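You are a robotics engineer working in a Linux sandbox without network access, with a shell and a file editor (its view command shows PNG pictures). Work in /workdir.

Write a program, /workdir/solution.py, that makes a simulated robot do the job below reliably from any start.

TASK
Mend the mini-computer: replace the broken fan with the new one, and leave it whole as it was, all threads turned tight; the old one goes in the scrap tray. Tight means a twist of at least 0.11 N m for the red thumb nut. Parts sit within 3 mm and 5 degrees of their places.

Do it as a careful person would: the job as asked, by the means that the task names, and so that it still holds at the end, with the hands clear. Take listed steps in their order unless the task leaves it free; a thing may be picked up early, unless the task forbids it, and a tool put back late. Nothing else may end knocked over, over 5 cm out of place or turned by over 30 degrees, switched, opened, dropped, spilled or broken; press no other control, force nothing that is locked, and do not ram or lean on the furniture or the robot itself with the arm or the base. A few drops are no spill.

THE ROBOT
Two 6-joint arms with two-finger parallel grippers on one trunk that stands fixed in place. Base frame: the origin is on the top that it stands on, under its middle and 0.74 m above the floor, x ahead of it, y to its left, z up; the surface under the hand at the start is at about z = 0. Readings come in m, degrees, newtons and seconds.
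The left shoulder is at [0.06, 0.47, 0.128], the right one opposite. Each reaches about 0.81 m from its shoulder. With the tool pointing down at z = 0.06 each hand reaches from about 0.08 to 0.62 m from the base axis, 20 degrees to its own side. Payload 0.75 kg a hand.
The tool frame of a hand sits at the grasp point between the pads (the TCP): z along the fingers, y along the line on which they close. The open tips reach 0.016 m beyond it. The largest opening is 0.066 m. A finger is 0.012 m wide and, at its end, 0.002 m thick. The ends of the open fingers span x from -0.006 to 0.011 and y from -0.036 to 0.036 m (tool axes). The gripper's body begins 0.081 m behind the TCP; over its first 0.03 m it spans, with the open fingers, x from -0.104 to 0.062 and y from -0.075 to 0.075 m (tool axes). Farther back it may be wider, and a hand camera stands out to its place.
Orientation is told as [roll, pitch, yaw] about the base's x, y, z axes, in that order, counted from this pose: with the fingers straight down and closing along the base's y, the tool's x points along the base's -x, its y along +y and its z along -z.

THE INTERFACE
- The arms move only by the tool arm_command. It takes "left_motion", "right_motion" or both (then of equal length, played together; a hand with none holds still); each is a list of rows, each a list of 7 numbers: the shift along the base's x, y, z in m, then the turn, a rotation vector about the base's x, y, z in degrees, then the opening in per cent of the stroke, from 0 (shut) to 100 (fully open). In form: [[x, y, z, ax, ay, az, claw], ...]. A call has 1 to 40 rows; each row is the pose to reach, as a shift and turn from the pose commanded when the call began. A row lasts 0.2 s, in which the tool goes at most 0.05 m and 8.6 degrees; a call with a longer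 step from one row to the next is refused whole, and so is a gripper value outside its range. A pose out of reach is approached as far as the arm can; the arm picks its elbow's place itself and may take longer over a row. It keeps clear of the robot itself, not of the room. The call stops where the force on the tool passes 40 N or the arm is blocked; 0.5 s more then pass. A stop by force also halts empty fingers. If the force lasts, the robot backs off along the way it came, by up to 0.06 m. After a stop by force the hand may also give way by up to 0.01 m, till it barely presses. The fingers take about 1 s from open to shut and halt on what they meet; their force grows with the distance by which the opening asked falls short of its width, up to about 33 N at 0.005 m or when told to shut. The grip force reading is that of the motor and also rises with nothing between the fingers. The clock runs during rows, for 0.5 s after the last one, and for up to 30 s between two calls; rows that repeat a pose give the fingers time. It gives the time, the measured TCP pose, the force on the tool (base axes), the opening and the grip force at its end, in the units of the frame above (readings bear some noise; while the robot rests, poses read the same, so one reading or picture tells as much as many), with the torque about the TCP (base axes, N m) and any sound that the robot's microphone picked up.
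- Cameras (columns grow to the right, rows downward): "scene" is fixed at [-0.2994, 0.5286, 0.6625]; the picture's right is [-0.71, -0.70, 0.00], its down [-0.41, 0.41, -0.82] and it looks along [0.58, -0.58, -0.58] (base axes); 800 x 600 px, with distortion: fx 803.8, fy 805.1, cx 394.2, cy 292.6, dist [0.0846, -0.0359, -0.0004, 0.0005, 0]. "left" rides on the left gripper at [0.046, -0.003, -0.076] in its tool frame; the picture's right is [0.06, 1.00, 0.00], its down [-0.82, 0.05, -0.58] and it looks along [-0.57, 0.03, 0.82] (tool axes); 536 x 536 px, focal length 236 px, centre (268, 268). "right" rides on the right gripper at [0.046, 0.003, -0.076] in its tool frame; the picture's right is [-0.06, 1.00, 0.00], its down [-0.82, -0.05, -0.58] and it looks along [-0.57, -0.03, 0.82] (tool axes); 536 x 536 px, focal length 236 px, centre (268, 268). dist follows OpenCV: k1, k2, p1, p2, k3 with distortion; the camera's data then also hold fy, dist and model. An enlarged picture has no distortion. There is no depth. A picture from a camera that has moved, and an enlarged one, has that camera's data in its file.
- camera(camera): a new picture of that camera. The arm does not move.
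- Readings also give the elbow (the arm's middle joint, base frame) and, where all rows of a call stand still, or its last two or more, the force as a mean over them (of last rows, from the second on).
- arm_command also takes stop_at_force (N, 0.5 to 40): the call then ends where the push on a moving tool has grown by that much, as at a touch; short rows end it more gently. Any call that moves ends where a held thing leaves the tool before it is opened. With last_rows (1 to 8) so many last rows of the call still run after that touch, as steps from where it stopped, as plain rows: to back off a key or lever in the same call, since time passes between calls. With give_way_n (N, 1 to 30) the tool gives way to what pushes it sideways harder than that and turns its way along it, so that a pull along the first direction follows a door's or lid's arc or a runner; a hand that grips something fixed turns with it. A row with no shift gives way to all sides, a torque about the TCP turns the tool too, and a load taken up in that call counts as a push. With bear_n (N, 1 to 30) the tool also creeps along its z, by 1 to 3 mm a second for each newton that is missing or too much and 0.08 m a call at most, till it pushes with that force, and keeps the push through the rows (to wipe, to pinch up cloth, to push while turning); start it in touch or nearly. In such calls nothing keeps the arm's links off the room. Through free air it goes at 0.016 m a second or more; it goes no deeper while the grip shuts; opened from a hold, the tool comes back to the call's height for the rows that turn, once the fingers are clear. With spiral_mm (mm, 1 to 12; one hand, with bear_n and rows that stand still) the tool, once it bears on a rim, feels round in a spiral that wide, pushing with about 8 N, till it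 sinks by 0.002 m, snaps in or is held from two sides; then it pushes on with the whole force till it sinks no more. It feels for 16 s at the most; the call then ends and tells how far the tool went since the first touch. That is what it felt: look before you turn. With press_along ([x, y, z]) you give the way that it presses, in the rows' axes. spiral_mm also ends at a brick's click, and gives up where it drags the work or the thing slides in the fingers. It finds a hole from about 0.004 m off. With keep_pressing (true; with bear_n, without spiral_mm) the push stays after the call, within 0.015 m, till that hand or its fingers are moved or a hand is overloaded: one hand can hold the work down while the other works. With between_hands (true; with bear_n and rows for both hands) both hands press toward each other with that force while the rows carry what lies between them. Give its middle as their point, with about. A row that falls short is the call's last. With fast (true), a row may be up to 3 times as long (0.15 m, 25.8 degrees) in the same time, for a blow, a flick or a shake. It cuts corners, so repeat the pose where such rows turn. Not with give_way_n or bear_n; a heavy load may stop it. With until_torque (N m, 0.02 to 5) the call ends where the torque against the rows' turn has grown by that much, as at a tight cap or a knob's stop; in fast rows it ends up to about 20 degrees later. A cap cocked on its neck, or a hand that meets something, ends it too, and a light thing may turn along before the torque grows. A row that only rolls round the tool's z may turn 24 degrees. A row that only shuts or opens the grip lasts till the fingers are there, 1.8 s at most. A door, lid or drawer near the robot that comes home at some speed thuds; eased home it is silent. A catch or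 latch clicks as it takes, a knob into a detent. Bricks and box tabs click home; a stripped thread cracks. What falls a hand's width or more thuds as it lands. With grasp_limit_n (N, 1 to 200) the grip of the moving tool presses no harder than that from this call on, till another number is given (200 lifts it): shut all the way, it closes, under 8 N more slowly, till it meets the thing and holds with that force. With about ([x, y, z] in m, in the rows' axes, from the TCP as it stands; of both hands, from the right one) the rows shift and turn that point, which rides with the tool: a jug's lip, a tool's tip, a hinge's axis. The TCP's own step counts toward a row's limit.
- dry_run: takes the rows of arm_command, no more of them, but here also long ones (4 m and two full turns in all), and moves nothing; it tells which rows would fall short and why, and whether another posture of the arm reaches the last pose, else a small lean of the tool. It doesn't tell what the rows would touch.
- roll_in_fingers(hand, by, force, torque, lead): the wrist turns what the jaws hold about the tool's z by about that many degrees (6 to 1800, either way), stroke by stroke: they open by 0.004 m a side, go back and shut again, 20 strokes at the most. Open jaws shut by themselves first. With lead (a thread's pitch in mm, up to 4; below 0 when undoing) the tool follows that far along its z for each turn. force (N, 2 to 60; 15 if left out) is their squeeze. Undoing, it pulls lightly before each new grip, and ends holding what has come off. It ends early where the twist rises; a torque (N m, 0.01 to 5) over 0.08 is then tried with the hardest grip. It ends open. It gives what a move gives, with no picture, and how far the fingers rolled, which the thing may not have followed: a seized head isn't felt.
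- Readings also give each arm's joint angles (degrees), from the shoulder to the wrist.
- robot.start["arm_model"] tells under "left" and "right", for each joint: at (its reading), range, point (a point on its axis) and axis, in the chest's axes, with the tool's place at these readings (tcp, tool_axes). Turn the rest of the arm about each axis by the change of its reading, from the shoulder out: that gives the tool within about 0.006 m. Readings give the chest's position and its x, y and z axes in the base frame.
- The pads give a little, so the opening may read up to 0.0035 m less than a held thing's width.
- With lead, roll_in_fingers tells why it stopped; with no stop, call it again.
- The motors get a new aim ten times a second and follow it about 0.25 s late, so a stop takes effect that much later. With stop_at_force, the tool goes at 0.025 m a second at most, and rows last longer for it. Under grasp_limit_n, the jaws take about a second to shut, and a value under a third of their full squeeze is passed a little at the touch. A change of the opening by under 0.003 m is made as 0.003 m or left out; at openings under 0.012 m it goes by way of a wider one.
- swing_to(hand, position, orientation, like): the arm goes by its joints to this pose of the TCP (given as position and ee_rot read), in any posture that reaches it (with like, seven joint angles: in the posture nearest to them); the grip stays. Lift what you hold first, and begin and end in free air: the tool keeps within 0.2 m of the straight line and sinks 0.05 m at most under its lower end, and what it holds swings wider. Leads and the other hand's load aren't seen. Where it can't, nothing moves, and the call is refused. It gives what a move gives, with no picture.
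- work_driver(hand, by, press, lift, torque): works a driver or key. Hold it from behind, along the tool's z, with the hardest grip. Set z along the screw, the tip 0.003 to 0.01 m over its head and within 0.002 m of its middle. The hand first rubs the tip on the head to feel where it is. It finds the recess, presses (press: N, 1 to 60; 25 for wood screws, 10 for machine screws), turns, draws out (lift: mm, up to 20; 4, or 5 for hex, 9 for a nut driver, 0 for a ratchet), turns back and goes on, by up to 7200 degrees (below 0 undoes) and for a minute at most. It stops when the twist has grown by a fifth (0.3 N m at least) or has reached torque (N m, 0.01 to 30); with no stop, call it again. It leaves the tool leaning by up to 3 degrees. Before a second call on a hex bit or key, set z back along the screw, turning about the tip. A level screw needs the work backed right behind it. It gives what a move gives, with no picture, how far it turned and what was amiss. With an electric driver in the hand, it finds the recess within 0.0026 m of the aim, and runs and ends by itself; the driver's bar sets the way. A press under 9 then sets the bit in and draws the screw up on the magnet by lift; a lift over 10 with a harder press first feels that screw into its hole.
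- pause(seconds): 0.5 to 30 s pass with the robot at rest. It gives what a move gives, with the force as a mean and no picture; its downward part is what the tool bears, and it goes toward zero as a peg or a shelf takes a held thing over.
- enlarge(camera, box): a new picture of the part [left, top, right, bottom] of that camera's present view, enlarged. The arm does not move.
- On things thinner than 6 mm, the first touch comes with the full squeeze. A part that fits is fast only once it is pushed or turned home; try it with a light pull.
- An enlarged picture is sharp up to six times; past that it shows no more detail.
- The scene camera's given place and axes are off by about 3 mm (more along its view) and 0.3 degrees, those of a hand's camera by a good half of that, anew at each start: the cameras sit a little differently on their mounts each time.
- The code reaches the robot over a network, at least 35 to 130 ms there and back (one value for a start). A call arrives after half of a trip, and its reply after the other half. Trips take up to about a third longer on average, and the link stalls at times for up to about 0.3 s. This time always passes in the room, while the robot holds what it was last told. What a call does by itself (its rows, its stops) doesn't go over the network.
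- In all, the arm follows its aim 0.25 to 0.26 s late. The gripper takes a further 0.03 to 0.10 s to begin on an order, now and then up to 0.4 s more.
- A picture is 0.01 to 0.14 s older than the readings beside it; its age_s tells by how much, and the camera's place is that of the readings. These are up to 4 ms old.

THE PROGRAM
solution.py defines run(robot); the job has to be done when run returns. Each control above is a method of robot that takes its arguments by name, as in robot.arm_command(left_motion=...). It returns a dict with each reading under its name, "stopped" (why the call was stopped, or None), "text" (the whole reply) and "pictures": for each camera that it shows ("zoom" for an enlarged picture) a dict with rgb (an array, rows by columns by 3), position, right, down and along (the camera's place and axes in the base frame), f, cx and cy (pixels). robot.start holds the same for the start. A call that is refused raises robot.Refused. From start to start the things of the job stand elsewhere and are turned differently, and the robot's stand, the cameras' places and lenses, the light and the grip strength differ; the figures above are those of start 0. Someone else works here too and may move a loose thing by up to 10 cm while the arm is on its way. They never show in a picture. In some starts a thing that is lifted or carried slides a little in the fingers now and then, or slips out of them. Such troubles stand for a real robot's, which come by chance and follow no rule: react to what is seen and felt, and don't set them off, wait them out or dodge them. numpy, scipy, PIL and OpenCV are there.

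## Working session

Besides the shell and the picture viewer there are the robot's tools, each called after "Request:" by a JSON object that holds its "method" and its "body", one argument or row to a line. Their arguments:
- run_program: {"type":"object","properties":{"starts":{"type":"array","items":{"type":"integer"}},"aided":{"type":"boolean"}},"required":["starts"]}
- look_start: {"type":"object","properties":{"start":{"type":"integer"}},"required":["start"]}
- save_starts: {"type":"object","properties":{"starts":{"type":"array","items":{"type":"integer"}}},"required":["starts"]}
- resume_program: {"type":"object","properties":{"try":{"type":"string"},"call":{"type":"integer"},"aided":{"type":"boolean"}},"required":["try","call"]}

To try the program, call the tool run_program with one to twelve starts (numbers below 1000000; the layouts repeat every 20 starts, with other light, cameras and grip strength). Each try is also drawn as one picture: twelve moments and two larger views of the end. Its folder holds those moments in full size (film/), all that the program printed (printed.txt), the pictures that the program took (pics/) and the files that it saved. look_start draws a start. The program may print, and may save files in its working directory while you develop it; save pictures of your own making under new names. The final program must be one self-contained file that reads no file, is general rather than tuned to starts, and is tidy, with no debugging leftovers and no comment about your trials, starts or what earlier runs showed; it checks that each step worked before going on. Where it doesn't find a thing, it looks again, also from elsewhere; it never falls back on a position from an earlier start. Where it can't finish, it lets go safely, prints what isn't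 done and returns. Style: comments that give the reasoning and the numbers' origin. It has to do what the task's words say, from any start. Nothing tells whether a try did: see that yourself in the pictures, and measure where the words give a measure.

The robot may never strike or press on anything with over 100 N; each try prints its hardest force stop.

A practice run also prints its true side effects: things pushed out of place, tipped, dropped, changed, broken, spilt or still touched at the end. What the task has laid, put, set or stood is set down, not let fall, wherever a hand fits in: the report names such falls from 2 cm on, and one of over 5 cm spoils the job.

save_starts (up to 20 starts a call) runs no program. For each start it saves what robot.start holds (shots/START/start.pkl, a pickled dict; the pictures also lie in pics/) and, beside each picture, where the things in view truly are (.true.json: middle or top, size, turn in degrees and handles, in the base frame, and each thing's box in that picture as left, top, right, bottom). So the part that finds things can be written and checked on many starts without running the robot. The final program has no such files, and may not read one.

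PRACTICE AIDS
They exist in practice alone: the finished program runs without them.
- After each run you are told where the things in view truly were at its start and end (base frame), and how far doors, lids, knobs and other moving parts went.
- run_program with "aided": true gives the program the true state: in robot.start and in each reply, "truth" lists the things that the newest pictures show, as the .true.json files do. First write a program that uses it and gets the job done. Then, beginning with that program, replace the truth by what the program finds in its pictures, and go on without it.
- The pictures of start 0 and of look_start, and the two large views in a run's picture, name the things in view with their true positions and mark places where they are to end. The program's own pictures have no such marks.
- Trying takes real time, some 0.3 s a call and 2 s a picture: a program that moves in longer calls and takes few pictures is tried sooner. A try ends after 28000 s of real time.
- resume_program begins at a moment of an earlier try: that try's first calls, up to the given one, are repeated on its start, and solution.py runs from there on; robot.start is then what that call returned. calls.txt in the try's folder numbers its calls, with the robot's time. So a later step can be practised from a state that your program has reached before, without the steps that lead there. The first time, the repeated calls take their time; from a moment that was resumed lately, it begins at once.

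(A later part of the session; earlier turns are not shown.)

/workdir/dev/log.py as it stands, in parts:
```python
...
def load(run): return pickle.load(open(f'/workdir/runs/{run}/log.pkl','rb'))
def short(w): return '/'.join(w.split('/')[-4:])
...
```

```bash
cd /workdir; export OMP_NUM_THREADS=1 OPENBLAS_NUM_THREADS=1; cat runs/029_start301/printed.txt | head -50; cat dev/exp_drop.py; python3 dev/log.py 029_start301 280 460 | cut -c1-190
```

```text
DROP thumb nut at [164. 250.  66.] n267
While taking off the second nut: the thumb nut slipped out of the fingers. n268
NOTED thumb nut c[166. 263.   9.] tilt 91 on None askew True | true [([166, 272, 8], -173.0, 90), ([451, 194, 7], 175.0, 0)] n285
While taking off the second nut: the thumb nut lies where the fingers don't fit. n306
NOTED thumb nut c[167. 274.  13.] tilt 91 on None askew True | true [([166, 272, 8], -173.0, 90), ([451, 194, 7], 175.0, 0)] n330
While taking off the second nut: the thumb nut isn't where it was. n344
While clearing up: the left arm was stopped (stopped in row 4 (left hand): the force on the tool passed its limit at 40 N (the readings are from after the stop); the commanded pose is now the measured one). n364
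While clearing up: the left arm was stopped (stopped in row 4 (left hand): the arm was blocked (hand on something outside); the commanded pose is now the measured one). n377
While clearing up: the left arm was stopped (stopped in row 16 (left hand): the force on the tool passed its limit at 40 N (the readings are from after the stop); the commanded pose is now the measured one). n409
While clearing up: the left arm was stopped (stopped in row 2 (left hand): the force on the tool passed its limit at 40 N (the readings are from after the stop); the commanded pose is now the measured one). n412
While clearing up: a pose is out of the left arm's reach. n425
While clearing up: the left arm was stopped (stopped in row 9 (left hand): the arm was blocked; the commanded pose is now the measured one). n426
While clearing up: the left arm was stopped (stopped in row 7 (left hand): the arm was blocked; the commanded pose is now the measured one). n428
While clearing up: the left arm was stopped (stopped in row 11 (left hand): the arm was blocked; the commanded pose is now the measured one). n439
While clearing up: a pose is out of the left arm's reach. n440
While clearing up: a pose is out of the left arm's reach. n441
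While clearing up: a pose is out of the left arm's reach. n442
While clearing up: a pose is out of the left arm's reach. n443
While clearing up: a pose is out of the left arm's reach. n444
Not done: taking off the second nut, taking off the lid, taking off the air duct, scrapping the broken fan, fitting the new fan, fitting the air duct, fitting the lid, tightening the first nut, tightening the second nut.
real 1558 s, fits 708 s
# ---- injected drops (development only)
import zlib
def tr(reply,name): return [(np.round(np.array(t['centre'])*1e3).astype(int).tolist(),t['yaw'],t['tilt']) for t in reply.get('truth') or [] if 'centre' in t and name in t['name']]
_drive2=Mover.drive;_lift=Handling.lift;DROP=dict(left=None,count=0,seen={})
def lift2(self,arm,part):
    rng=DROP['rng'];key=(id(part),bool(part.on));DROP['left']=None
    if key not in DROP['seen'] and not part.askew:
        DROP['seen'][key]=1
        if rng.random()<CHANCE[part.name.split()[-1]] and DROP['count']<MAXDROPS: DROP['left']=int(rng.choice([1,2,2,3,3,4]))
    return _lift(self,arm,part)
Handling.lift=lift2
def drive3(self,q,*a,**k):
    if self.load and DROP['left'] is not None:
        if DROP['left']==0:
            DROP['left']=None;DROP['count']+=1;share=DROP['rng'].uniform(.1,1);q0=self.joints
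            _drive2(self,q0+share*(q-q0),*a,**k);part=self.load;T=self.tool@self.grip
            # the fingers open while the arm goes on a little
            self.opening=min(part.width+.008,STROKE);Mover.send(self,[self.command]*2);self.opening=0
            self.link.call('pause',seconds=.5)
            msg='DROP %s at %s n%d'%(part.name,np.round(T[:3,3]*1e3),_state['n']);print(msg);LOG.append(dict(kind='note',where='drop',text=msg))
            self.go(raised(self.tool,.02));self.send([self.command]*5)
        else: DROP['left']-=1
    return _drive2(self,q,*a,**k)
Mover.drive=drive3
_note=Sight.note
def note2(self,part,T):
    _note(self,part,T);msg='NOTED %s c%s tilt %.0f on %s askew %s | true %s n%d'%(part.name,np.round(apply(T,[0,0,part.shape.top/2])*1e3),tilt_of(T),part.on and part.on.name,part.askew,tr(self.link.reading,part.name.split()[-1] if 'fan' not in part.name else part.name),_state['n']);print(msg);LOG.append(dict(kind='note',where='note',text=msg))
Sight.note=note2
CHANCE=dict(nut=.3,lid=.35,duct=.35,fan=.8);MAXDROPS=4
def _run(robot):
    DROP['rng']=np.random.default_rng(zlib.crc32(robot.start['pictures']['scene']['rgb'].tobytes()))
    repair,mishaps,shaken=Repair(robot),0,False
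    for _ in range(80):
        steps=repair.open_steps()
        if not steps or mishaps>14+DROP['count'] or time.time()-_T0>4200: break
        name,step=('clearing up',repair.recover) if shaken else steps[0]
        try: step();shaken=False
        except (Mishap,robot.Refused) as mishap:
            print(f"While {name}: {mishap}. n{_state['n']}");mishaps,shaken=mishaps+1,True
    for arm in repair.arms: repair.withdraw(arm)
    left=[name for name,_ in repair.open_steps()]
    print("Not done: "+", ".join(left)+"." if left else "The fan is replaced.")
   280 fit#426 _s/survey/hunt/level LID (302.6 286.1 41.1 y-53.9 t0.1) d [-10.4, 3.8, -0.9, 0.0, -0.1, -1.2] m0.93 s0.81
   281 fit#428 _s/survey/hunt/ASKEW STANDING_NUT (155.7 275.6 -7.3 y-61.2 t1.3) d [-8.7, 24.6, -37.3, 1.1, 0.9, -61.2] m0.56 s1.00
   281 fit#429 _s/survey/hunt/ASKEW FLIPPED_NUT (156.1 275.7 8.9 y-14.8 t1.7) d [-8.3, 24.8, -21.1, -158.3, 82.1, -0.3] m0.53 s1.00
   281 fit#430 _s/survey/hunt/ASKEW LYING_NUT (153.3 262.3 9.6 y-171.0 t89.5) d [-11.0, 11.4, -20.4, 9.6, -123.1, -122.1] m0.93 s1.00
   281 NOTE _s/survey/hunt/<genexpr> support STANDING_NUT_SHAPE tilt 0 [0.]
   281 NOTE _s/survey/hunt/<genexpr> support LYING_NUT_SHAPE tilt 91 [1.33]
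282 t385 survey/hunt/travel/drive3 l 30 (235.7 324.4 163.8 y-113.5 t3.6) F [3, -3, 1] Tz 0.00 w65.9   
283 t386 survey/hunt/travel/drive3 l 3 (240.5 342.9 163.0 y-129.7 t3.7) F [3, -1, 0] Tz 0.03 w65.9   
   284 fit#437 _s/survey/hunt/level LID (315.0 280.4 40.8 y-54.2 t0.4) d [12.6, -5.7, -1.2, 0.2, 0.3, -0.3] m0.89 s0.83
   285 fit#439 _s/survey/hunt/ASKEW STANDING_NUT (163.4 259.2 -9.2 y-60.5 t1.1) d [-1.0, 8.2, -39.2, -0.9, -0.7, -60.5] m0.44 s1.00
   285 fit#440 _s/survey/hunt/ASKEW FLIPPED_NUT (159.7 255.2 0.5 y160.5 t2.1) d [-4.7, 4.2, -29.5, 157.3, -86.7, 3.2] m0.50 s1.00
   285 fit#441 _s/survey/hunt/ASKEW LYING_NUT (168.1 255.8 7.7 y-170.5 t89.4) d [3.7, 4.9, -22.3, 11.4, -122.9, -121.7] m1.00 s1.00
   285 NOTE _s/survey/hunt/<genexpr> support STANDING_NUT_SHAPE tilt 0 [0.04 0.  ]
   285 NOTE _s/survey/hunt/<genexpr> support LYING_NUT_SHAPE tilt 91 [1.4  1.33]
   285 NOTE _s/survey/hunt/<genexpr> support LYING_NUT_SHAPE tilt 91 [1.43 1.36]
   285 NOTE note NOTED thumb nut c[166. 263.   9.] tilt 91 on None askew True | true [([166, 272, 8], -173.0, 90), ([451, 194, 7], 175.0, 0)] n285
286 t416 survey/go_home/travel/drive3 l 1 (239.8 343.8 191.3 y-129.8 t3.7) F [0, 0, -3] Tz -0.01 w65.9   
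287 t420 survey/go_home/travel/drive3 l 16 (301.4 422.6 247.6 y-0.0 t0.2) F [-4, 0, -3] Tz 0.04 w65.9   
   290 NOTE _run/remove/put_aside choose thumb nut sq0 -> 8.05 left (2.4 s)
291 t424 take/grip/approach/set_fingers l 1 (301.7 424.4 248.1 y0.4 t0.4) F [-2, 1, -3] Tz -0.03 w29.8   
292 t428 grip/approach/travel/drive3 l 14 (156.4 310.1 191.3 y-80.6 t48.6) F [1, 1, 2] Tz -0.09 w29.8   
293 t429 grip/approach/travel/drive3 l 1 (156.8 308.7 190.9 y-79.7 t51.7) F [-1, -2, 3] Tz 0.13 w29.8   
294 t431 grip/approach/travel/drive3 l 7 (169.4 303.8 86.9 y-80.4 t54.2) F [-1, 1, 3] Tz -0.18 w29.8   
   295 fit#464 grip/approach/look/level LID (328.4 292.9 38.3 y-52.0 t1.8) d [12.8, 13.0, -3.7, -0.0, -1.8, 2.2] m0.71 s0.39
   295 fit#465 grip/approach/look/level TRAY (412.2 41.9 0.0 y-47.8 t0.0) d [0.0, 0.0, 0.0, 0.0, 0.0, 0.0] m0.00 s0.00
   296 fit#467 take/grip/approach/look STANDING_NUT (173.9 274.0 4.8 y-167.8 t87.0) d [6.6, 17.5, -3.8, 3.5, 0.9, 3.0] m0.82 s1.00
297 t434 take/grip/approach/drive3 l 4 (169.2 303.8 86.5 y-80.2 t54.2) F [-1, 1, 2] Tz -0.12 w29.8   
   298 fit#471 grip/approach/look/level LID (328.5 292.9 38.4 y-51.9 t2.0) d [12.9, 13.0, -3.6, -0.0, -2.0, 2.3] m0.73 s0.38
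   298 fit#472 grip/approach/look/level TRAY (412.2 41.9 0.0 y-47.8 t0.0) d [0.0, 0.0, 0.0, 0.0, 0.0, 0.0] m0.00 s0.00
   299 fit#474 take/grip/approach/look STANDING_NUT (174.0 273.3 4.1 y-168.2 t85.7) d [0.1, -0.6, -0.7, 1.3, 0.4, -0.5] m0.87 s1.00
300 t437 take/grip/settle/drive3 l 6 (163.3 296.6 89.0 y-80.1 t55.3) F [0, 1, 1] Tz -0.11 w29.8   
301 t439 take/grip/settle/drive3 l 8 (155.5 291.9 89.9 y-78.1 t56.7) F [4, 0, 0] Tz -0.07 w29.8   
302 t441 take/grip/settle/drive3 l 9 (153.0 285.6 92.9 y-75.4 t58.3) F [3, -3, 0] Tz 0.16 w29.8   
303 t443 take/grip/settle/drive3 l 9 (144.3 277.1 94.0 y-70.8 t60.7) F [2, -2, -2] Tz 0.14 w29.8   
304 t446 take/grip/settle/drive3 l 10 (115.1 309.8 91.5 y-71.7 t53.0) F [-2, -1, -1] Tz 0.06 w29.8   
305 t448 take/grip/settle/drive3 l 12 (84.1 297.0 100.8 y-60.8 t55.8) F [1, 0, -2] Tz 0.10 w29.8   
306 t449 take/grip/lower/drive3 l 14 (79.4 276.3 97.0 y-53.4 t57.0) F [0, 0, 2] Tz -0.09 w29.8   
   306 MISHAP _run/remove/put_aside/take/grip/__init__ ("the thumb nut lies where the fingers don't fit",)
307 t450 empty_hand/let_go/relax/drive3 l 13 (83.5 273.4 97.7 y-55.4 t58.8) F [-1, 2, 1] Tz 0.07 w29.8   
308 t452 recover/empty_hand/let_go/drive3 l 18 (81.2 275.1 96.0 y-54.1 t58.2) F [1, -3, 1] Tz 0.08 w29.8   
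309 t453 survey/go_home/travel/drive3 l 10 (95.5 302.5 89.3 y-64.4 t50.4) F [-4, 3, -2] Tz -0.02 w29.8   
310 t453 survey/go_home/travel/drive3 l 12 (95.1 302.2 89.7 y-64.9 t50.4) F [-4, 0, -2] Tz 0.10 w29.8   
311 t454 survey/go_home/travel/drive3 l 13 (95.0 303.0 88.8 y-64.9 t50.0) F [-2, -1, -2] Tz 0.14 w29.8   
315 t456 _s/survey/hunt/set_fingers l 1 (94.9 302.9 89.1 y-64.8 t50.0) F [1, 0, -1] Tz -0.06 w65.9   
316 t457 survey/hunt/travel/drive3 l 7 (95.0 302.9 89.2 y-64.9 t50.0) F [1, 0, -1] Tz -0.02 w65.9   
317 t458 survey/hunt/travel/drive3 l 10 (95.0 302.9 89.2 y-64.9 t50.0) F [1, 0, -1] Tz -0.04 w65.9   
318 t458 survey/hunt/travel/drive3 l 12 (95.0 302.9 89.3 y-64.9 t50.0) F [1, 0, 0] Tz 0.01 w65.9   
   319 fit#511 _s/survey/hunt/level LID (315.6 279.9 42.0 y-54.2 t0.0) d [0.0, 0.0, 0.0, 0.0, 0.0, 0.0] m0.00 s0.00
   319 fit#512 _s/survey/hunt/level TRAY (392.6 18.3 5.5 y-58.1 t0.2) d [-19.7, -23.6, 5.5, 0.0, 0.2, -10.3] m0.32 s0.41
   320 fit#514 _s/survey/hunt/ASKEW STANDING_NUT (170.4 281.2 7.2 y-55.7 t1.7) d [-3.6, 7.9, -22.8, 1.2, -1.3, -55.7] m0.54 s1.00
   320 fit#515 _s/survey/hunt/ASKEW FLIPPED_NUT (171.4 278.6 20.4 y-133.7 t4.5) d [-2.6, 5.2, -9.6, -157.2, 83.7, -6.4] m0.51 s1.00
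   320 fit#516 _s/survey/hunt/ASKEW LYING_NUT (174.3 269.7 12.3 y-170.0 t88.5) d [0.3, -3.6, -17.7, 10.1, -123.8, -120.5] m0.72 s1.00
   320 NOTE _s/survey/hunt/<genexpr> support STANDING_NUT_SHAPE tilt 0 [0.]
   320 NOTE _s/survey/hunt/<genexpr> support LYING_NUT_SHAPE tilt 91 [1.]
321 t484 survey/hunt/travel/drive3 l 9 (94.1 297.7 106.6 y-51.0 t53.0) F [1, 0, 1] Tz -0.09 w65.9   
322 t484 survey/hunt/travel/drive3 l 22 (94.1 297.7 106.9 y-51.5 t53.9) F [-1, 0, 2] Tz -0.02 w65.9   
323 t485 survey/hunt/travel/drive3 l 28 (93.5 297.0 106.9 y-51.4 t53.9) F [0, 2, 1] Tz -0.07 w65.9   
   324 fit#526 _s/survey/hunt/level LID (307.7 255.7 42.8 y-63.2 t0.1) d [-7.9, -24.2, 0.8, -0.1, 0.0, -9.0] m0.25 s0.01
   324 fit#527 _s/survey/hunt/level TRAY (435.7 43.9 -2.6 y-47.0 t1.6) d [23.4, 2.1, -2.6, -1.1, -1.1, 0.7] m0.50 s0.45
   325 fit#529 _s/survey/hunt/ASKEW STANDING_NUT (162.5 277.5 7.8 y-49.4 t2.1) d [-11.5, 4.2, -22.2, -1.4, 1.7, -49.4] m0.56 s1.00
   325 fit#530 _s/survey/hunt/ASKEW FLIPPED_NUT (164.0 275.1 20.8 y-125.6 t3.6) d [-10.0, 1.7, -9.2, -147.2, 100.7, -5.0] m0.46 s1.00
   325 fit#531 _s/survey/hunt/ASKEW LYING_NUT (165.5 267.7 13.2 y-171.3 t88.1) d [-8.5, -5.6, -16.8, 9.3, -120.6, -124.7] m0.69 s1.00
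   325 NOTE _s/survey/hunt/<genexpr> support STANDING_NUT_SHAPE tilt 0 [0. 0.]
   325 NOTE _s/survey/hunt/<genexpr> support LYING_NUT_SHAPE tilt 91 [1.   0.98]
   325 NOTE _s/survey/hunt/<genexpr> support LYING_NUT_SHAPE tilt 89 [0.98 0.98]
326 t514 survey/hunt/travel/drive3 l 14 (94.8 296.9 105.5 y-51.3 t53.6) F [0, 1, 0] Tz -0.04 w65.9   
327 t515 survey/hunt/travel/drive3 l 13 (94.6 309.6 104.6 y-52.3 t53.6) F [1, -3, 2] Tz 0.01 w65.9   
328 t516 survey/hunt/travel/drive3 l 19 (93.7 309.6 103.9 y-52.7 t53.4) F [1, -3, 1] Tz 0.03 w65.9   
   329 fit#542 _s/survey/hunt/level LID (289.7 269.3 44.0 y-59.2 t0.1) d [-25.9, -10.6, 2.0, -0.1, 0.0, -5.0] m0.25 s0.04
   329 fit#543 _s/survey/hunt/level TRAY (422.6 39.4 -2.8 y-49.3 t1.5) d [10.4, -2.5, -2.8, -1.5, -0.2, -1.5] m0.50 s0.59
   330 fit#545 _s/survey/hunt/ASKEW STANDING_NUT (160.6 274.6 8.1 y-59.9 t2.0) d [-13.4, 1.3, -21.9, -2.1, 0.0, -59.9] m0.56 s1.00
   330 fit#546 _s/survey/hunt/ASKEW FLIPPED_NUT (161.6 272.4 21.3 y-151.6 t4.8) d [-12.4, -1.0, -8.7, -154.1, 90.5, -7.2] m0.48 s1.00
   330 fit#547 _s/survey/hunt/ASKEW LYING_NUT (163.5 264.5 14.1 y-171.8 t88.6) d [-10.5, -8.8, -15.9, 8.5, -124.6, -121.5] m0.75 s1.00
   330 NOTE _s/survey/hunt/<genexpr> support STANDING_NUT_SHAPE tilt 0 [0. 0. 0.]
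   330 NOTE _s/survey/hunt/<genexpr> support LYING_NUT_SHAPE tilt 91 [1.07 1.   0.98]
   330 NOTE _s/survey/hunt/<genexpr> support LYING_NUT_SHAPE tilt 88 [1.05 0.98 0.98]
   330 NOTE _s/survey/hunt/<genexpr> support LYING_NUT_SHAPE tilt 91 [1.07 1.   0.96]
   330 NOTE note NOTED thumb nut c[167. 274.  13.] tilt 91 on None askew True | true [([166, 272, 8], -173.0, 90), ([451, 194, 7], 175.0, 0)] n330
331 t548 survey/go_home/travel/drive3 l 11 (91.4 305.8 99.2 y-50.9 t53.7) F [0, 5, 2] Tz 0.01 w65.9   
332 t548 survey/go_home/travel/drive3 l 4 (90.6 308.9 100.4 y-49.8 t54.1) F [0, -5, 2] Tz 0.28 w65.9   
333 t549 survey/go_home/travel/drive3 l 22 (91.3 309.1 100.0 y-50.2 t54.1) F [1, -4, 3] Tz 0.13 w65.9   
   336 NOTE _run/remove/put_aside choose thumb nut sq0 -> 6.47 left (3.2 s)
337 t553 take/grip/approach/set_fingers l 1 (91.3 309.2 99.8 y-50.1 t54.0) F [1, -6, 4] Tz 0.14 w29.8   
338 t554 grip/approach/travel/drive3 l 13 (91.3 309.2 99.8 y-50.1 t54.0) F [1, -5, 3] Tz 0.14 w29.8   
339 t555 grip/approach/travel/drive3 l 25 (91.3 309.2 99.8 y-50.1 t54.0) F [1, -6, 4] Tz 0.12 w29.8   
340 t556 grip/approach/travel/drive3 l 11 (91.7 308.7 99.8 y-50.3 t54.1) F [-2, 5, 2] Tz 0.03 w29.8   
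341 t556 grip/approach/travel/drive3 l 40 (92.1 308.9 99.6 y-50.2 t54.0) F [0, -4, 2] Tz 0.04 w29.8   
342 t561 grip/approach/travel/drive3 l 20 (363.5 29.4 228.8 y-3.3 t57.3) F [-1, 6, -1] Tz -0.15 w29.8   
   343 fit#575 grip/approach/look/level LID (315.6 279.9 42.0 y-54.2 t0.0) d [0.0, 0.0, 0.0, 0.0, 0.0, 0.0] m0.00 s0.00
   343 fit#576 grip/approach/look/level TRAY (427.7 33.3 -0.5 y-48.1 t1.4) d [15.5, -8.6, -0.5, 0.6, -1.3, -0.3] m1.00 s0.48
   344 fit#578 take/grip/approach/look STANDING_NUT (167.6 267.5 13.6 y-171.5 t88.6) d [0.0, 0.0, 0.0, 0.0, 0.0, 0.0] m0.00 s0.00
   344 fit#579 roach/look/<genexpr>/ASKEW STANDING_NUT (143.6 249.5 6.6 y0.0 t0.0) d [-24.0, -18.0, -7.0, 0.0, 0.0, 0.0] m0.00 s0.00
< truncated 103 characters >, 180.0, 0.0, 0.0] m0.00 s0.00
   344 fit#581 roach/look/<genexpr>/ASKEW LYING_NUT (141.2 256.1 13.6 y20.0 t90.0) d [-26.4, -11.4, -0.0, 89.0, 15.7, 15.7] m0.00 s0.00
   344 MISHAP _run/remove/put_aside/take/grip/approach/look/give_up_on/__init__ ("the thumb nut isn't where it was",)
345 t576 survey/go_home/travel/drive3 l 21 (222.4 264.9 229.2 y9.6 t85.6) F [-2, -1, 1] Tz 0.04 w29.8   
346 t581 survey/go_home/travel/drive3 l 35 (269.2 105.1 162.3 y18.8 t57.9) F [3, -4, 0] Tz -0.07 w29.8   
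350 t583 _s/survey/hunt/set_fingers l 1 (268.9 105.2 162.1 y18.9 t57.9) F [4, -4, -1] Tz -0.02 w65.9   
351 t585 survey/hunt/travel/drive3 l 29 (265.7 105.2 161.6 y19.0 t57.4) F [3, -3, -1] Tz -0.10 w65.9   
   352 fit#594 _s/survey/hunt/level LID (314.7 279.3 40.6 y-54.4 t0.1) d [-0.9, -0.6, -1.4, 0.0, 0.1, -0.2] m0.09 s0.06
   352 fit#595 _s/survey/hunt/level TRAY (426.4 76.7 -12.3 y-44.4 t1.3) d [14.1, 34.8, -12.3, 1.2, 0.6, 3.3] m0.98 s0.68
   353 fit#597 _s/survey/hunt/ASKEW STANDING_NUT (258.2 156.8 -0.6 y-54.2 t0.0) d [90.6, -110.6, -30.6, 0.0, 0.0, -54.2] m0.00 s0.00
   353 fit#598 _s/survey/hunt/ASKEW FLIPPED_NUT (257.5 161.3 13.4 y0.0 t0.0) d [89.9, -106.2, -16.6, 160.2, -82.0, -0.0] m0.00 s0.00
   353 fit#599 _s/survey/hunt/ASKEW LYING_NUT (253.9 161.7 6.4 y-14.2 t90.0) d [86.3, -105.7, -23.6, 89.5, -11.2, -11.2] m0.00 s0.00
   353 NOTE _s/survey/hunt/<genexpr> support STANDING_NUT_SHAPE tilt 0 [0.]
354 t595 survey/hunt/travel/drive3 l 26 (242.5 101.9 180.1 y7.1 t59.9) F [3, -4, 0] Tz 0.05 w65.9   
355 t597 survey/hunt/travel/drive3 l 6 (276.5 106.1 130.7 y-23.9 t89.0) F [-2, 1, 3] Tz 0.11 w65.9   
356 t601 survey/hunt/travel/drive3 l 40 (303.6 4.2 221.9 y37.3 t11.7) F [-3, 5, -2] Tz 0.04 w65.9   
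357 t605 survey/hunt/travel/drive3 l 20 (401.9 12.8 116.4 y-92.3 t30.6) F [-3, 3, 1] Tz 0.10 w65.9   
358 t609 survey/hunt/travel/drive3 l 40 (477.7 -28.4 57.5 y-77.5 t29.2) F [-7, 6, 2] Tz 0.03 w65.9   
359 t610 survey/hunt/travel/drive3 l 1 (476.6 -27.3 73.4 y-78.1 t29.5) F [-10, 10, 6] Tz -0.07 w65.9   
   360 fit#611 _s/survey/hunt/level LID (315.6 279.9 42.0 y-54.2 t0.0) d [0.0, 0.0, 0.0, 0.0, 0.0, 0.0] m0.00 s0.00
   360 fit#612 _s/survey/hunt/level TRAY (448.1 57.2 -0.0 y-35.4 t0.0) d [20.0, -16.0, -0.0, -0.0, 0.0, 9.0] m0.11 s0.29
   361 fit#614 _s/survey/hunt/ASKEW STANDING_NUT (167.6 267.5 30.0 y-54.2 t0.0) d [0.0, 0.0, 0.0, 0.0, 0.0, -54.2] m0.00 s0.00
   361 fit#615 _s/survey/hunt/ASKEW FLIPPED_NUT (167.6 267.5 30.0 y-54.2 t0.0) d [0.0, 0.0, 0.0, 0.0, 0.0, -54.2] m0.00 s0.00
   361 fit#616 _s/survey/hunt/ASKEW LYING_NUT (167.6 267.5 30.0 y-54.2 t0.0) d [0.0, 0.0, 0.0, 0.0, 0.0, -54.2] m0.00 s0.00
   361 NOTE _s/survey/hunt/<genexpr> support STANDING_NUT_SHAPE tilt 0 [0. 0.]
362 t616 survey/hunt/travel/drive3 l 12 (607.0 -15.5 108.7 y-5.6 t54.5) F [-6, 6, 4] Tz -0.05 w65.9   
363 t617 survey/hunt/travel/drive3 l 40 (594.0 -47.9 119.7 y-36.0 t50.8) F [-10, 10, 4] Tz -0.01 w65.9   
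364 t619 survey/hunt/travel/drive3 l 7 (580.6 -23.8 23.4 y-26.8 t42.7) F [-1, 1, -1] Tz -0.08 w65.9 stopped in row 4 (left hand): the force on the tool passed its limit at 40 N (the readings
   364 MISHAP _run/recover/_s/survey/hunt/travel/drive3 ('the left arm was stopped (stopped in row 4 (left hand): the force on the tool passed its limit at 40 N (the readings are from after 
365 t619 empty_hand/let_go/relax/drive3 l 1 (580.9 -24.8 27.9 y-26.4 t43.3) F [6, -6, 6] Tz -0.02 w65.3   
366 t620 recover/empty_hand/let_go/drive3 l 3 (585.7 -34.8 93.2 y-27.2 t47.0) F [-18, 23, 9] Tz -0.01 w65.9   
367 t621 survey/go_home/travel/drive3 l 4 (585.0 -34.3 96.4 y-27.6 t46.9) F [-19, 24, 9] Tz -0.08 w65.9   
   367 REFUSED _run/recover/_s/survey/go_home/travel/get_in_step it found no way there; nothing moved
369 t622 survey/go_home/travel/drive3 l 13 (579.6 -30.5 102.9 y-27.9 t44.3) F [-10, 11, 10] Tz -0.04 w65.9   
370 t623 survey/go_home/travel/drive3 l 26 (598.7 -35.4 120.1 y-22.8 t51.9) F [-12, 16, 12] Tz -0.11 w65.9   
374 t624 _s/survey/hunt/set_fingers l 1 (598.6 -34.7 126.6 y-22.8 t52.1) F [-14, 18, 11] Tz -0.10 w65.9   
375 t626 survey/hunt/travel/drive3 l 11 (598.7 -34.7 126.7 y-22.7 t52.1) F [-14, 17, 11] Tz -0.07 w65.9   
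   375 REFUSED _run/recover/_s/survey/hunt/travel/get_in_step it found no way there; nothing moved
377 t627 survey/hunt/travel/drive3 l 22 (584.3 -11.1 -16.6 y-12.5 t54.7) F [5, -7, -1] Tz 0.10 w65.9 stopped in row 4 (left hand): the arm was blocked (hand on something outside); the comman
   377 MISHAP _run/recover/_s/survey/hunt/travel/drive3 ('the left arm was stopped (stopped in row 4 (left hand): the arm was blocked (hand on something outside); the commanded pose is now t
378 t628 empty_hand/let_go/relax/drive3 l 1 (590.7 -19.8 15.1 y-11.4 t57.8) F [9, -8, 6] Tz 0.27 w65.9   
379 t629 recover/empty_hand/let_go/drive3 l 4 (536.7 16.3 19.1 y-19.1 t51.1) F [12, -6, 9] Tz 0.48 w65.9   
380 t632 survey/go_home/travel/drive3 l 12 (561.3 67.1 154.3 y46.8 t84.4) F [-4, 5, 2] Tz -0.12 w65.9   
   380 REFUSED _run/recover/_s/survey/go_home/travel/get_in_step it found no way there; nothing moved
382 t633 survey/go_home/travel/drive3 l 33 (532.6 70.0 127.6 y21.2 t89.7) F [4, -5, -5] Tz 0.14 w65.9   
383 t634 survey/go_home/travel/drive3 l 40 (531.0 68.3 128.8 y19.8 t89.8) F [3, -4, -4] Tz 0.15 w65.9   
384 t635 survey/go_home/travel/drive3 l 14 (528.8 68.5 133.0 y24.1 t89.7) F [-1, 3, 1] Tz -0.15 w65.9   
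388 t636 _s/survey/hunt/set_fingers l 1 (529.1 68.5 133.4 y24.3 t89.7) F [-2, 3, 0] Tz -0.13 w65.9   
389 t639 survey/hunt/travel/drive3 l 20 (562.0 49.2 227.8 y102.3 t65.2) F [-1, 3, 1] Tz -0.09 w65.9   
390 t640 survey/hunt/travel/drive3 l 3 (561.8 48.6 226.1 y103.2 t65.0) F [0, 0, -1] Tz 0.01 w65.9   
   390 REFUSED _run/recover/_s/survey/hunt/travel/get_in_step it found no way there; nothing moved
392 t641 survey/hunt/travel/drive3 l 37 (550.3 63.7 217.2 y110.9 t64.9) F [6, -11, 0] Tz 0.16 w65.9   
393 t643 survey/hunt/travel/drive3 l 35 (573.1 69.3 186.7 y123.9 t49.4) F [0, 0, 0] Tz 0.10 w65.9   
394 t646 survey/hunt/travel/drive3 l 20 (548.8 49.9 235.5 y98.5 t75.9) F [7, -10, -1] Tz -0.17 w65.9   
395 t647 survey/hunt/travel/drive3 l 21 (589.3 60.1 243.7 y106.1 t89.9) F [-4, 5, 2] Tz 0.19 w65.9   
396 t648 survey/hunt/travel/drive3 l 15 (606.9 71.9 233.5 y111.0 t76.5) F [1, -2, -2] Tz 0.18 w65.9   
   397 fit#671 _s/survey/hunt/level LID (315.6 279.9 42.0 y-54.2 t0.0) d [0.0, 0.0, 0.0, 0.0, 0.0, 0.0] m0.00 s0.00
   397 fit#672 _s/survey/hunt/level TRAY (428.2 73.2 0.0 y-44.4 t0.0) d [0.0, 0.0, 0.0, 0.0, 0.0, 0.0] m0.00 s0.00
   398 fit#674 _s/survey/hunt/ASKEW STANDING_NUT (167.6 267.5 30.0 y-54.2 t0.0) d [0.0, 0.0, 0.0, 0.0, 0.0, -54.2] m0.00 s0.00
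   398 fit#675 _s/survey/hunt/ASKEW FLIPPED_NUT (167.6 267.5 30.0 y-54.2 t0.0) d [0.0, 0.0, 0.0, 0.0, 0.0, -54.2] m0.00 s0.00
   398 fit#676 _s/survey/hunt/ASKEW LYING_NUT (167.6 267.5 30.0 y-54.2 t0.0) d [0.0, 0.0, 0.0, 0.0, 0.0, -54.2] m0.00 s0.00
   398 NOTE _s/survey/hunt/<genexpr> support STANDING_NUT_SHAPE tilt 0 [0.]
399 t653 survey/hunt/travel/get_in_step l swing_to (447.2 714.2 175.4 y-169.1 t79.5) F [10, 3, -3] Tz -0.17 w65.9   
400 t654 survey/hunt/travel/drive3 l 34 (423.3 729.0 171.3 y-164.7 t77.7) F [7, 4, -3] Tz -0.76 w65.9   
401 t655 survey/hunt/travel/drive3 l 22 (422.2 728.8 173.2 y-164.3 t77.7) F [8, 4, -2] Tz -0.69 w65.9   
402 t655 survey/hunt/travel/drive3 l 29 (422.1 728.8 173.4 y-164.3 t77.7) F [3, 2, -3] Tz -0.71 w65.9   
   403 fit#686 _s/survey/hunt/level LID (315.6 279.9 42.0 y-54.2 t0.0) d [0.0, 0.0, 0.0, 0.0, 0.0, 0.0] m0.00 s0.00
   403 fit#687 _s/survey/hunt/level TRAY (428.2 73.2 0.0 y-44.4 t0.0) d [0.0, 0.0, 0.0, 0.0, 0.0, 0.0] m0.00 s0.00
   404 fit#689 _s/survey/hunt/ASKEW STANDING_NUT (167.6 267.5 30.0 y-54.2 t0.0) d [0.0, 0.0, 0.0, 0.0, 0.0, -54.2] m0.00 s0.00
   404 fit#690 _s/survey/hunt/ASKEW FLIPPED_NUT (167.6 267.5 30.0 y-54.2 t0.0) d [0.0, 0.0, 0.0, 0.0, 0.0, -54.2] m0.00 s0.00
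   404 fit#691 _s/survey/hunt/ASKEW LYING_NUT (167.6 267.5 30.0 y-54.2 t0.0) d [0.0, 0.0, 0.0, 0.0, 0.0, -54.2] m0.00 s0.00
   404 NOTE _s/survey/hunt/<genexpr> support STANDING_NUT_SHAPE tilt 0 [0. 0.]
405 t659 survey/hunt/travel/drive3 l 39 (422.1 727.6 172.6 y-163.5 t77.2) F [2, 2, -3] Tz -0.73 w65.9   
   406 fit#696 _s/survey/hunt/level LID (315.6 279.9 42.0 y-54.2 t0.0) d [0.0, 0.0, 0.0, 0.0, 0.0, 0.0] m0.00 s0.00
   406 fit#697 _s/survey/hunt/level TRAY (428.2 73.2 0.0 y-44.4 t0.0) d [0.0, 0.0, 0.0, 0.0, 0.0, 0.0] m0.00 s0.00
   407 fit#699 _s/survey/hunt/ASKEW STANDING_NUT (167.6 267.5 30.0 y-54.2 t0.0) d [0.0, 0.0, 0.0, 0.0, 0.0, -54.2] m0.00 s0.00
   407 fit#700 _s/survey/hunt/ASKEW FLIPPED_NUT (167.6 267.5 30.0 y-54.2 t0.0) d [0.0, 0.0, 0.0, 0.0, 0.0, -54.2] m0.00 s0.00
   407 fit#701 _s/survey/hunt/ASKEW LYING_NUT (167.6 267.5 30.0 y-54.2 t0.0) d [0.0, 0.0, 0.0, 0.0, 0.0, -54.2] m0.00 s0.00
   407 NOTE _s/survey/hunt/<genexpr> support STANDING_NUT_SHAPE tilt 0 [0. 0. 0.]
408 t663 survey/hunt/travel/drive3 l 14 (421.9 726.6 171.9 y-162.7 t76.6) F [7, 3, -3] Tz -0.94 w65.9   
409 t667 survey/hunt/travel/drive3 l 23 (394.6 834.4 184.4 y98.9 t31.6) F [9, 5, 2] Tz 0.07 w65.9 stopped in row 16 (left hand): the force on the tool passed its limit at 40 N (the readings 
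   409 MISHAP _run/recover/_s/survey/hunt/travel/drive3 ('the left arm was stopped (stopped in row 16 (left hand): the force on the tool passed its limit at 40 N (the readings are from after
410 t668 survey/go_home/travel/get_in_step l swing_to (335.6 837.7 231.1 y94.0 t35.0) F [-4, -4, -1] Tz 0.11 w65.9 stopped (left hand): the force on the tool passed its limit at 40 N (the re
411 t669 survey/go_home/travel/drive3 l 3 (339.9 841.1 205.0 y93.6 t37.2) F [7, 6, 1] Tz 0.07 w65.9   
412 t670 survey/go_home/travel/drive3 l 15 (349.7 839.8 203.2 y93.0 t35.4) F [4, 2, 2] Tz -0.08 w65.9 stopped in row 2 (left hand): the force on the tool passed its limit at 40 N (the readin
   412 MISHAP _run/recover/_s/survey/go_home/travel/drive3 ('the left arm was stopped (stopped in row 2 (left hand): the force on the tool passed its limit at 40 N (the readings are from aft
413 t673 survey/go_home/travel/get_in_step l swing_to (-101.9 411.6 518.4 y-160.0 t81.0) F [1, 2, 2] Tz 0.08 w65.9   
414 t674 survey/go_home/travel/drive3 l 38 (-97.2 421.5 509.6 y-160.5 t81.7) F [-20, -3, 6] Tz -2.73 w65.9   
415 t679 survey/go_home/travel/drive3 l 33 (-96.3 495.7 614.4 y-167.1 t49.7) F [-1, 1, 2] Tz 0.04 w65.9   
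419 t680 _s/survey/hunt/set_fingers l 1 (-96.8 496.5 613.9 y-168.1 t49.8) F [-1, 1, 2] Tz 0.10 w65.9   
420 t682 survey/hunt/travel/drive3 l 35 (-96.8 485.4 607.7 y-163.7 t51.5) F [-2, 0, 2] Tz 0.14 w65.9   
421 t684 survey/hunt/travel/drive3 l 39 (-369.1 586.6 700.8 y-104.9 t64.7) F [0, -1, 1] Tz -0.01 w65.9   
422 t685 survey/hunt/travel/drive3 l 40 (-379.3 594.5 691.2 y-108.7 t65.4) F [-3, 1, 0] Tz -0.13 w65.9   
423 t688 survey/hunt/travel/drive3 l 15 (-322.3 485.9 598.9 y-126.6 t79.8) F [-1, 0, -2] Tz 0.01 w65.9   
   424 fit#729 _s/survey/hunt/level LID (315.6 279.9 42.0 y-54.2 t0.0) d [0.0, 0.0, 0.0, 0.0, 0.0, 0.0] m0.00 s0.00
   424 fit#730 _s/survey/hunt/level TRAY (428.2 73.2 0.0 y-44.4 t0.0) d [0.0, 0.0, 0.0, 0.0, 0.0, 0.0] m0.00 s0.00
   425 fit#732 _s/survey/hunt/ASKEW STANDING_NUT (167.6 267.5 30.0 y-54.2 t0.0) d [0.0, 0.0, 0.0, 0.0, 0.0, -54.2] m0.00 s0.00
   425 fit#733 _s/survey/hunt/ASKEW FLIPPED_NUT (167.6 267.5 30.0 y-54.2 t0.0) d [0.0, 0.0, 0.0, 0.0, 0.0, -54.2] m0.00 s0.00
   425 fit#734 _s/survey/hunt/ASKEW LYING_NUT (167.6 267.5 30.0 y-54.2 t0.0) d [0.0, 0.0, 0.0, 0.0, 0.0, -54.2] m0.00 s0.00
   425 NOTE _s/survey/hunt/<genexpr> support STANDING_NUT_SHAPE tilt 0 [0.]
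   425 MISHAP _run/recover/_s/survey/hunt/travel/safe_height/solve_leaning ("a pose is out of the left arm's reach",)
426 t695 survey/go_home/travel/drive3 l 40 (-185.5 708.9 609.5 y-65.1 t74.6) F [-2, 3, 4] Tz 0.20 w65.9 stopped in row 9 (left hand): the arm was blocked; the commanded pose is now the measu
   426 MISHAP _run/recover/_s/survey/go_home/travel/drive3 ('the left arm was stopped (stopped in row 9 (left hand): the arm was blocked; the commanded pose is now the measured one)',)
   426 REFUSED _run/recover/_s/survey/go_home/travel/get_in_step it found no way there; nothing moved
428 t697 survey/go_home/travel/drive3 l 36 (-177.7 700.5 608.7 y-71.0 t70.8) F [2, -4, -4] Tz 0.13 w65.9 stopped in row 7 (left hand): the arm was blocked; the commanded pose is now the meas
   428 MISHAP _run/recover/_s/survey/go_home/travel/drive3 ('the left arm was stopped (stopped in row 7 (left hand): the arm was blocked; the commanded pose is now the measured one)',)
   428 REFUSED _run/recover/_s/survey/go_home/travel/get_in_step it found no way there; nothing moved
430 t703 survey/go_home/travel/drive3 l 14 (-111.6 554.4 664.0 y123.0 t38.1) F [0, 2, -2] Tz 0.07 w65.9   
431 t706 survey/go_home/travel/drive3 l 34 (-182.2 505.6 628.7 y148.9 t20.6) F [2, -1, -2] Tz 0.01 w65.9   
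435 t708 _s/survey/hunt/set_fingers l 1 (-182.7 505.5 628.8 y148.6 t20.5) F [3, -1, -1] Tz -0.04 w65.9   
   435 REFUSED _run/recover/_s/survey/hunt/travel/get_in_step it found no way there; nothing moved
437 t709 survey/hunt/travel/drive3 l 40 (-182.5 505.5 629.1 y149.1 t20.4) F [2, 0, -2] Tz -0.01 w65.9   
438 t710 survey/hunt/travel/drive3 l 6 (-182.4 505.5 629.2 y149.1 t20.4) F [2, 0, -1] Tz -0.04 w65.9   
439 t712 survey/hunt/travel/drive3 l 40 (-177.5 689.2 573.7 y-58.4 t63.1) F [-5, 5, 5] Tz 0.07 w65.9 stopped in row 11 (left hand): the arm was blocked; the commanded pose is now the measure
   439 MISHAP _run/recover/_s/survey/hunt/travel/drive3 ('the left arm was stopped (stopped in row 11 (left hand): the arm was blocked; the commanded pose is now the measured one)',)
   439 REFUSED _run/recover/_s/survey/go_home/travel/get_in_step it found no way there; nothing moved
   439 MISHAP _run/recover/_s/survey/go_home/travel/solve_leaning ("a pose is out of the left arm's reach",)
   439 REFUSED _run/recover/_s/survey/go_home/travel/get_in_step it found no way there; nothing moved
   439 MISHAP _run/recover/_s/survey/go_home/travel/solve_leaning ("a pose is out of the left arm's reach",)
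   439 REFUSED _run/recover/_s/survey/go_home/travel/get_in_step it found no way there; nothing moved
   439 MISHAP _run/recover/_s/survey/go_home/travel/solve_leaning ("a pose is out of the left arm's reach",)
   439 REFUSED _run/recover/_s/survey/go_home/travel/get_in_step it found no way there; nothing moved
   439 MISHAP _run/recover/_s/survey/go_home/travel/solve_leaning ("a pose is out of the left arm's reach",)
   439 REFUSED _run/recover/_s/survey/go_home/travel/get_in_step it found no way there; nothing moved
   439 MISHAP _run/recover/_s/survey/go_home/travel/solve_leaning ("a pose is out of the left arm's reach",)
   439 REFUSED _run/withdraw/go_home/travel/get_in_step it found no way there; nothing moved
   439 MISHAP _run/withdraw/go_home/travel/solve_leaning ("a pose is out of the left arm's reach",)
```

```bash
cd /workdir; export OMP_NUM_THREADS=1 OPENBLAS_NUM_THREADS=1; cat > w/t2.py <<'E'
import sys;sys.path.insert(0,'/workdir/dev')
from log import *
L=load(sys.argv[1]);lo,hi=int(sys.argv[2]),int(sys.argv[3]);n=0
for e in L:
    if e['kind']=='call':
        n=e['n']
        if lo<=n<=hi and e['control'] in('arm_command','swing_to'): print(n,short(e['where'])[-25:],[t[:260] for t in e['text'] if t.strip()][:2])
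    if e['kind']=='drive' and lo<=n<=hi: print('     want',np.round(e['q']),'got',np.round(e['q1']),'lag',np.round(e['lag'][:,0],1))
E
python3 w/t2.py 029_start301 291 312
```

```text
291 grip/approach/set_fingers []
292 ip/approach/travel/drive3 []
     want [ 12. -60. 151.  47.  72. -77.] got [ 12. -61. 151.  46.  72. -77.] lag [-0.1 -0.4 -0.5  0.  -0.  -0. ]
293 ip/approach/travel/drive3 []
     want [  5. -60. 153.  51.  76. -83.] got [  6. -60. 153.  51.  76. -82.] lag [ 0.   0.4 -0.4  0.3 -0.1 -0.1]
294 ip/approach/travel/drive3 []
     want [   5.  -34.  175.   73.   52. -130.] got [   5.  -40.  170.   68.   58. -119.] lag [-0.1  0.2 -0.4  0.4 -0.1 -0.2]
297 take/grip/approach/drive3 []
     want [  17.  -25.  175.   89.   40. -138.] got [   5.  -40.  170.   68.   58. -119.] lag [ 0.4  5.3  2.9  3.  -2.4 -5.1]
300 take/grip/settle/drive3 []
     want [  21.  -22.  174.   93.   38. -139.] got [   7.  -38.  169.   69.   59. -117.] lag [  5.1  12.5   4.8   9.7  -7.2 -10.9]
301 take/grip/settle/drive3 []
     want [  21.  -22.  174.   93.   38. -139.] got [   8.  -38.  170.   70.   60. -116.] lag [  9.2  19.2   6.2  15.6 -11.9 -16.1]
302 take/grip/settle/drive3 []
     want [  21.  -22.  174.   93.   38. -139.] got [  10.  -38.  171.   73.   59. -113.] lag [ 12.2  25.    7.2  20.4 -16.  -21. ]
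303 take/grip/settle/drive3 []
     want [  21.  -22.  174.   93.   38. -139.] got [  15.  -39.  172.   79.   58. -110.] lag [ 14.6  32.3   8.1  24.1 -19.6 -25.9]
304 take/grip/settle/drive3 []
     want [  21.  -22.  174.   93.   38. -139.] got [  1. -47. 170.  56.  74. -96.] lag [ 16.3  41.9   8.5  27.  -22.9 -31.6]
305 take/grip/settle/drive3 []
     want [  21.  -22.  174.   93.   38. -139.] got [ 12. -62. 173.  59.  74. -70.] lag [ 27.4  64.3  11.   42.5 -35.  -49. ]
306 take/grip/lower/drive3 []
     want [  23.  -20.  174.   98.   37. -143.] got [ 70. -70. 176.  38.  22. -11.] lag [ 32.4  98.2  11.5  56.4 -47.1 -76.5]
307 _hand/let_go/relax/drive3 []
     want [ 70. -70. 176.  38.  22. -11.] got [ 69. -69. 176.  45.  20. -22.] lag [ 32.4  98.2  11.5  56.4 -47.1 -76.5]
308 /empty_hand/let_go/drive3 []
     want [ 12. -84. 174.  58.  76. -51.] got [ 71. -69. 176.  39.  20. -13.] lag [ 32.4  98.2  11.5  56.4 -47.1 -76.5]
309 vey/go_home/travel/drive3 []
     want [ 71. -74. 158.  19.  40.   9.] got [ 22. -67. 173.  53.  62. -64.] lag [  6.9  90.   10.5  62.6 -29.1 -88.5]
310 vey/go_home/travel/drive3 []
     want [ 71. -74. 158.  19.  40.   9.] got [ 22. -66. 173.  54.  62. -65.] lag [ 41.7  83.4  -0.9  42.8 -40.1 -47.5]
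311 vey/go_home/travel/drive3 []
     want [ 11. -22. 108.   0.  94.  11.] got [ 22. -66. 173.  53.  62. -64.] lag [ 63.1  79.5  -7.1  30.9 -47.8 -22.3]
```

```bash
cd /workdir; export OMP_NUM_THREADS=1 OPENBLAS_NUM_THREADS=1; python3 - <<'E'
import sys;sys.path.insert(0,'/workdir/dev')
from log import *
L=load('029_start301')
for e in L:
    if e['kind']=='call' and e['n'] in(293,294,297): print(e['n'],{k:v for k,v in e['r'].items() if not k.startswith('right')},e['text'])
E
sed -n 292,300p runs/029_start301/calls.txt | cut -c1-400; cat runs/029_start311/printed.txt | cut -c1-220;  cat runs/029_start307/printed.txt | cut -c1-220
```

```text
293 {'stopped': None, 'time_s': 428.8, 'left_position': [0.1568, 0.3087, 0.1909], 'left_ee_rot': [-0.7, -51.7, -79.4], 'left_ft_force': [-0.8, -2.3, 2.6], 'left_torque': [0.07, -0.12, 0.13], 'left_grip_width': 0.0298, 'left_finger_force': 0.0, 'left_joint angles': [5.4, -59.7, 0.0, 152.7, 51.2, 76.2, -82.4], 'left_elbow': [-0.1678, 0.4921, 0.3309], "left joints allow a turn about the tool's z of": [90.0, -250.0], 'chest position': [0.0, 0.0001, 0.1279], 'chest axes': [[1.0, 0.0, 0.0], [0.0, 1.0, 0.0], [0.0, 0.0, 1.0]]} []
294 {'stopped': None, 'time_s': 430.6, 'left_position': [0.1694, 0.3038, 0.0869], 'left_ee_rot': [-0.1, -54.2, -80.3], 'left_ft_force': [-1.2, 1.1, 2.7], 'left_torque': [-0.05, 0.08, -0.18], 'left_grip_width': 0.0298, 'left_finger_force': 0.1, 'left_joint angles': [4.6, -40.1, 0.0, 169.9, 67.7, 58.1, -118.7], 'left_elbow': [-0.087, 0.482, 0.3961], 'left hand out of reach, approached as far as the arm can': "row 6 (row 6: the arm would meet the robot's body; short by 0.014 m and 1.0 degrees)", "left joints allow a turn about the tool's z of": [30.0, -60.0], 'chest position': [0.0, 0.0001, 0.1279], 'chest axes': [[1.0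, 0.0, 0.0], [0.0, 1.0, 0.0], [0.0, 0.0, 1.0]]} []
297 {'stopped': None, 'time_s': 433.6, 'left_position': [0.1692, 0.3038, 0.0865], 'left_ee_rot': [-0.2, -54.2, -80.1], 'left_ft_force': [-1.2, 0.7, 1.7], 'left_torque': [-0.02, 0.08, -0.12], 'left_grip_width': 0.0298, 'left_finger_force': 0.1, 'left_joint angles': [4.6, -40.1, 0.0, 170.0, 67.7, 58.1, -118.7], 'left_elbow': [-0.087, 0.482, 0.3961], 'left hand out of reach, approached as far as the arm can': "row 1 (row 1: the arm would meet the robot's body; short by 0.008 m and 4.0 degrees)", "left joints allow a turn about the tool's z of": [30.0, -60.0], 'chest position': [0.0, 0.0001, 0.1279], 'chest axes': [[1.0, 0.0, 0.0], [0.0, 1.0, 0.0], [0.0, 0.0, 1.0]]} []
292 427.9 s arm_command
293 428.8 s arm_command
294 430.6 s arm_command
295 430.6 s camera
296 432.1 s enlarge
297 433.6 s arm_command
298 433.6 s camera
299 435.2 s enlarge
300 437.1 s arm_command
While taking off the second nut: the right arm was stopped (stopped in row 7 (right hand): the held thing left the tool; the commanded pose is now the measured one). n318
DROP thumb nut at [386. -26.  72.] n351
While taking off the second nut: the thumb nut slipped out of the fingers. n352
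NOTED thumb nut c[391. -13.  58.] tilt 91 on None askew True | true [([259, 215, 7], -161.0, 0), ([389, -13, 53], 160.0, 90)] n370
While taking off the second nut: the thumb nut isn't where it was. n381
NOTED thumb nut c[391. -18.  58.] tilt 91 on None askew True | true [([259, 215, 7], -161.0, 0), ([389, -13, 53], 160.0, 90)] n406
While taking off the second nut: the thumb nut isn't where it was. n417
NOTED thumb nut c[391. -18.  58.] tilt 86 on None askew True | true [([259, 215, 7], -161.0, 0), ([389, -13, 53], 160.0, 90)] n434
While taking off the second nut: the thumb nut isn't where it was. n445
NOTED thumb nut c[391. -16.  58.] tilt 90 on None askew True | true [([259, 215, 7], -161.0, 0), ([389, -13, 53], 160.0, 90)] n463
While taking off the second nut: the thumb nut isn't where it was. n474
NOTED thumb nut c[388. -18.  57.] tilt 92 on None askew True | true [([259, 215, 7], -161.0, 0), ([389, -13, 53], 160.0, 90)] n490
While taking off the second nut: the left hand can't get at the thumb nut. n504
While taking off the second nut: the right hand can't get at the thumb nut. n521
While taking off the second nut: the thumb nut isn't where it was. n540
NOTED thumb nut c[391. -18.  59.] tilt 90 on None askew True | true [([259, 215, 7], -161.0, 0), ([389, -13, 53], 160.0, 90)] n560
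While taking off the second nut: the thumb nut isn't where it was. n574
NOTED thumb nut c[392. -13.  55.] tilt 91 on None askew True | true [([259, 215, 7], -161.0, 0), ([389, -13, 53], 160.0, 90)] n595
While taking off the second nut: the thumb nut isn't where it was. n606
NOTED thumb nut c[391. -13.  58.] tilt 91 on None askew True | true [([259, 215, 7], -161.0, 0), ([389, -13, 53], 160.0, 90)] n622
While taking off the second nut: the thumb nut isn't where it was. n633
NOTED thumb nut c[389. -17.  59.] tilt 93 on None askew True | true [([259, 215, 7], -161.0, 0), ([389, -13, 53], 160.0, 90)] n650
While taking off the second nut: the left arm was stopped (stopped in row 27 (left hand): the force on the tool passed its limit at 40 N (the readings are from after the stop); the commanded pose is now the measured one)
While taking off the second nut: the right hand can't get at the thumb nut. n687
NOTED thumb nut c[267. 176.  10.] tilt 94 on None askew True | true [([259, 215, 7], -161.0, 0), ([266, 179, 8], -71.0, 90)] n744
Not done: taking off the second nut, taking off the lid, taking off the air duct, scrapping the broken fan, fitting the new fan, fitting the air duct, fitting the lid, tightening the first nut, tightening the second nut.
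real 4271 s, fits 2592 s
DROP lid at [403. 215.  73.] n319
While taking off the lid: the lid slipped out of the fingers. n320
NOTED lid c[400. 225.  50.] tilt 9 on None askew True | true [([397, 223, 51], -82.0, 8)] n346
DROP broken fan at [393. 156.  51.] n437
While scrapping the broken fan: the broken fan slipped out of the fingers. n438
NOTED broken fan c[398. 154.  32.] tilt 1 on case askew False | true [([390, 153, 31], -81.0, 0)] n454
DROP new fan at [394. 157.  50.] n545
While fitting the new fan: the new fan slipped out of the fingers. n546
NOTED new fan c[394. 161.  33.] tilt 6 on None askew True | true [([390, 158, 32], -170.0, 5)] n562
DROP air duct at [411. 174.  72.] n661
While fitting the air duct: the air duct slipped out of the fingers. n662
NOTED air duct c[428. 182.  35.] tilt 30 on None askew True | true [([426, 181, 33], -70.0, 29)] n688
While fitting the air duct: the air duct isn't between the fingers. n710
NOTED air duct c[430. 181.  36.] tilt 30 on None askew True | true [([426, 180, 33], -70.0, 29)] n740
While fitting the air duct: the air duct isn't between the fingers. n764
NOTED air duct c[428. 182.  35.] tilt 31 on None askew True | true [([426, 181, 33], -69.0, 29)] n791
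While fitting the air duct: the air duct isn't between the fingers. n814
NOTED air duct c[428. 183.  35.] tilt 31 on None askew True | true [([426, 180, 33], -69.0, 29)] n844
Not done: fitting the air duct, fitting the lid, tightening the first nut, tightening the second nut.
real 4403 s, fits 2575 s
```

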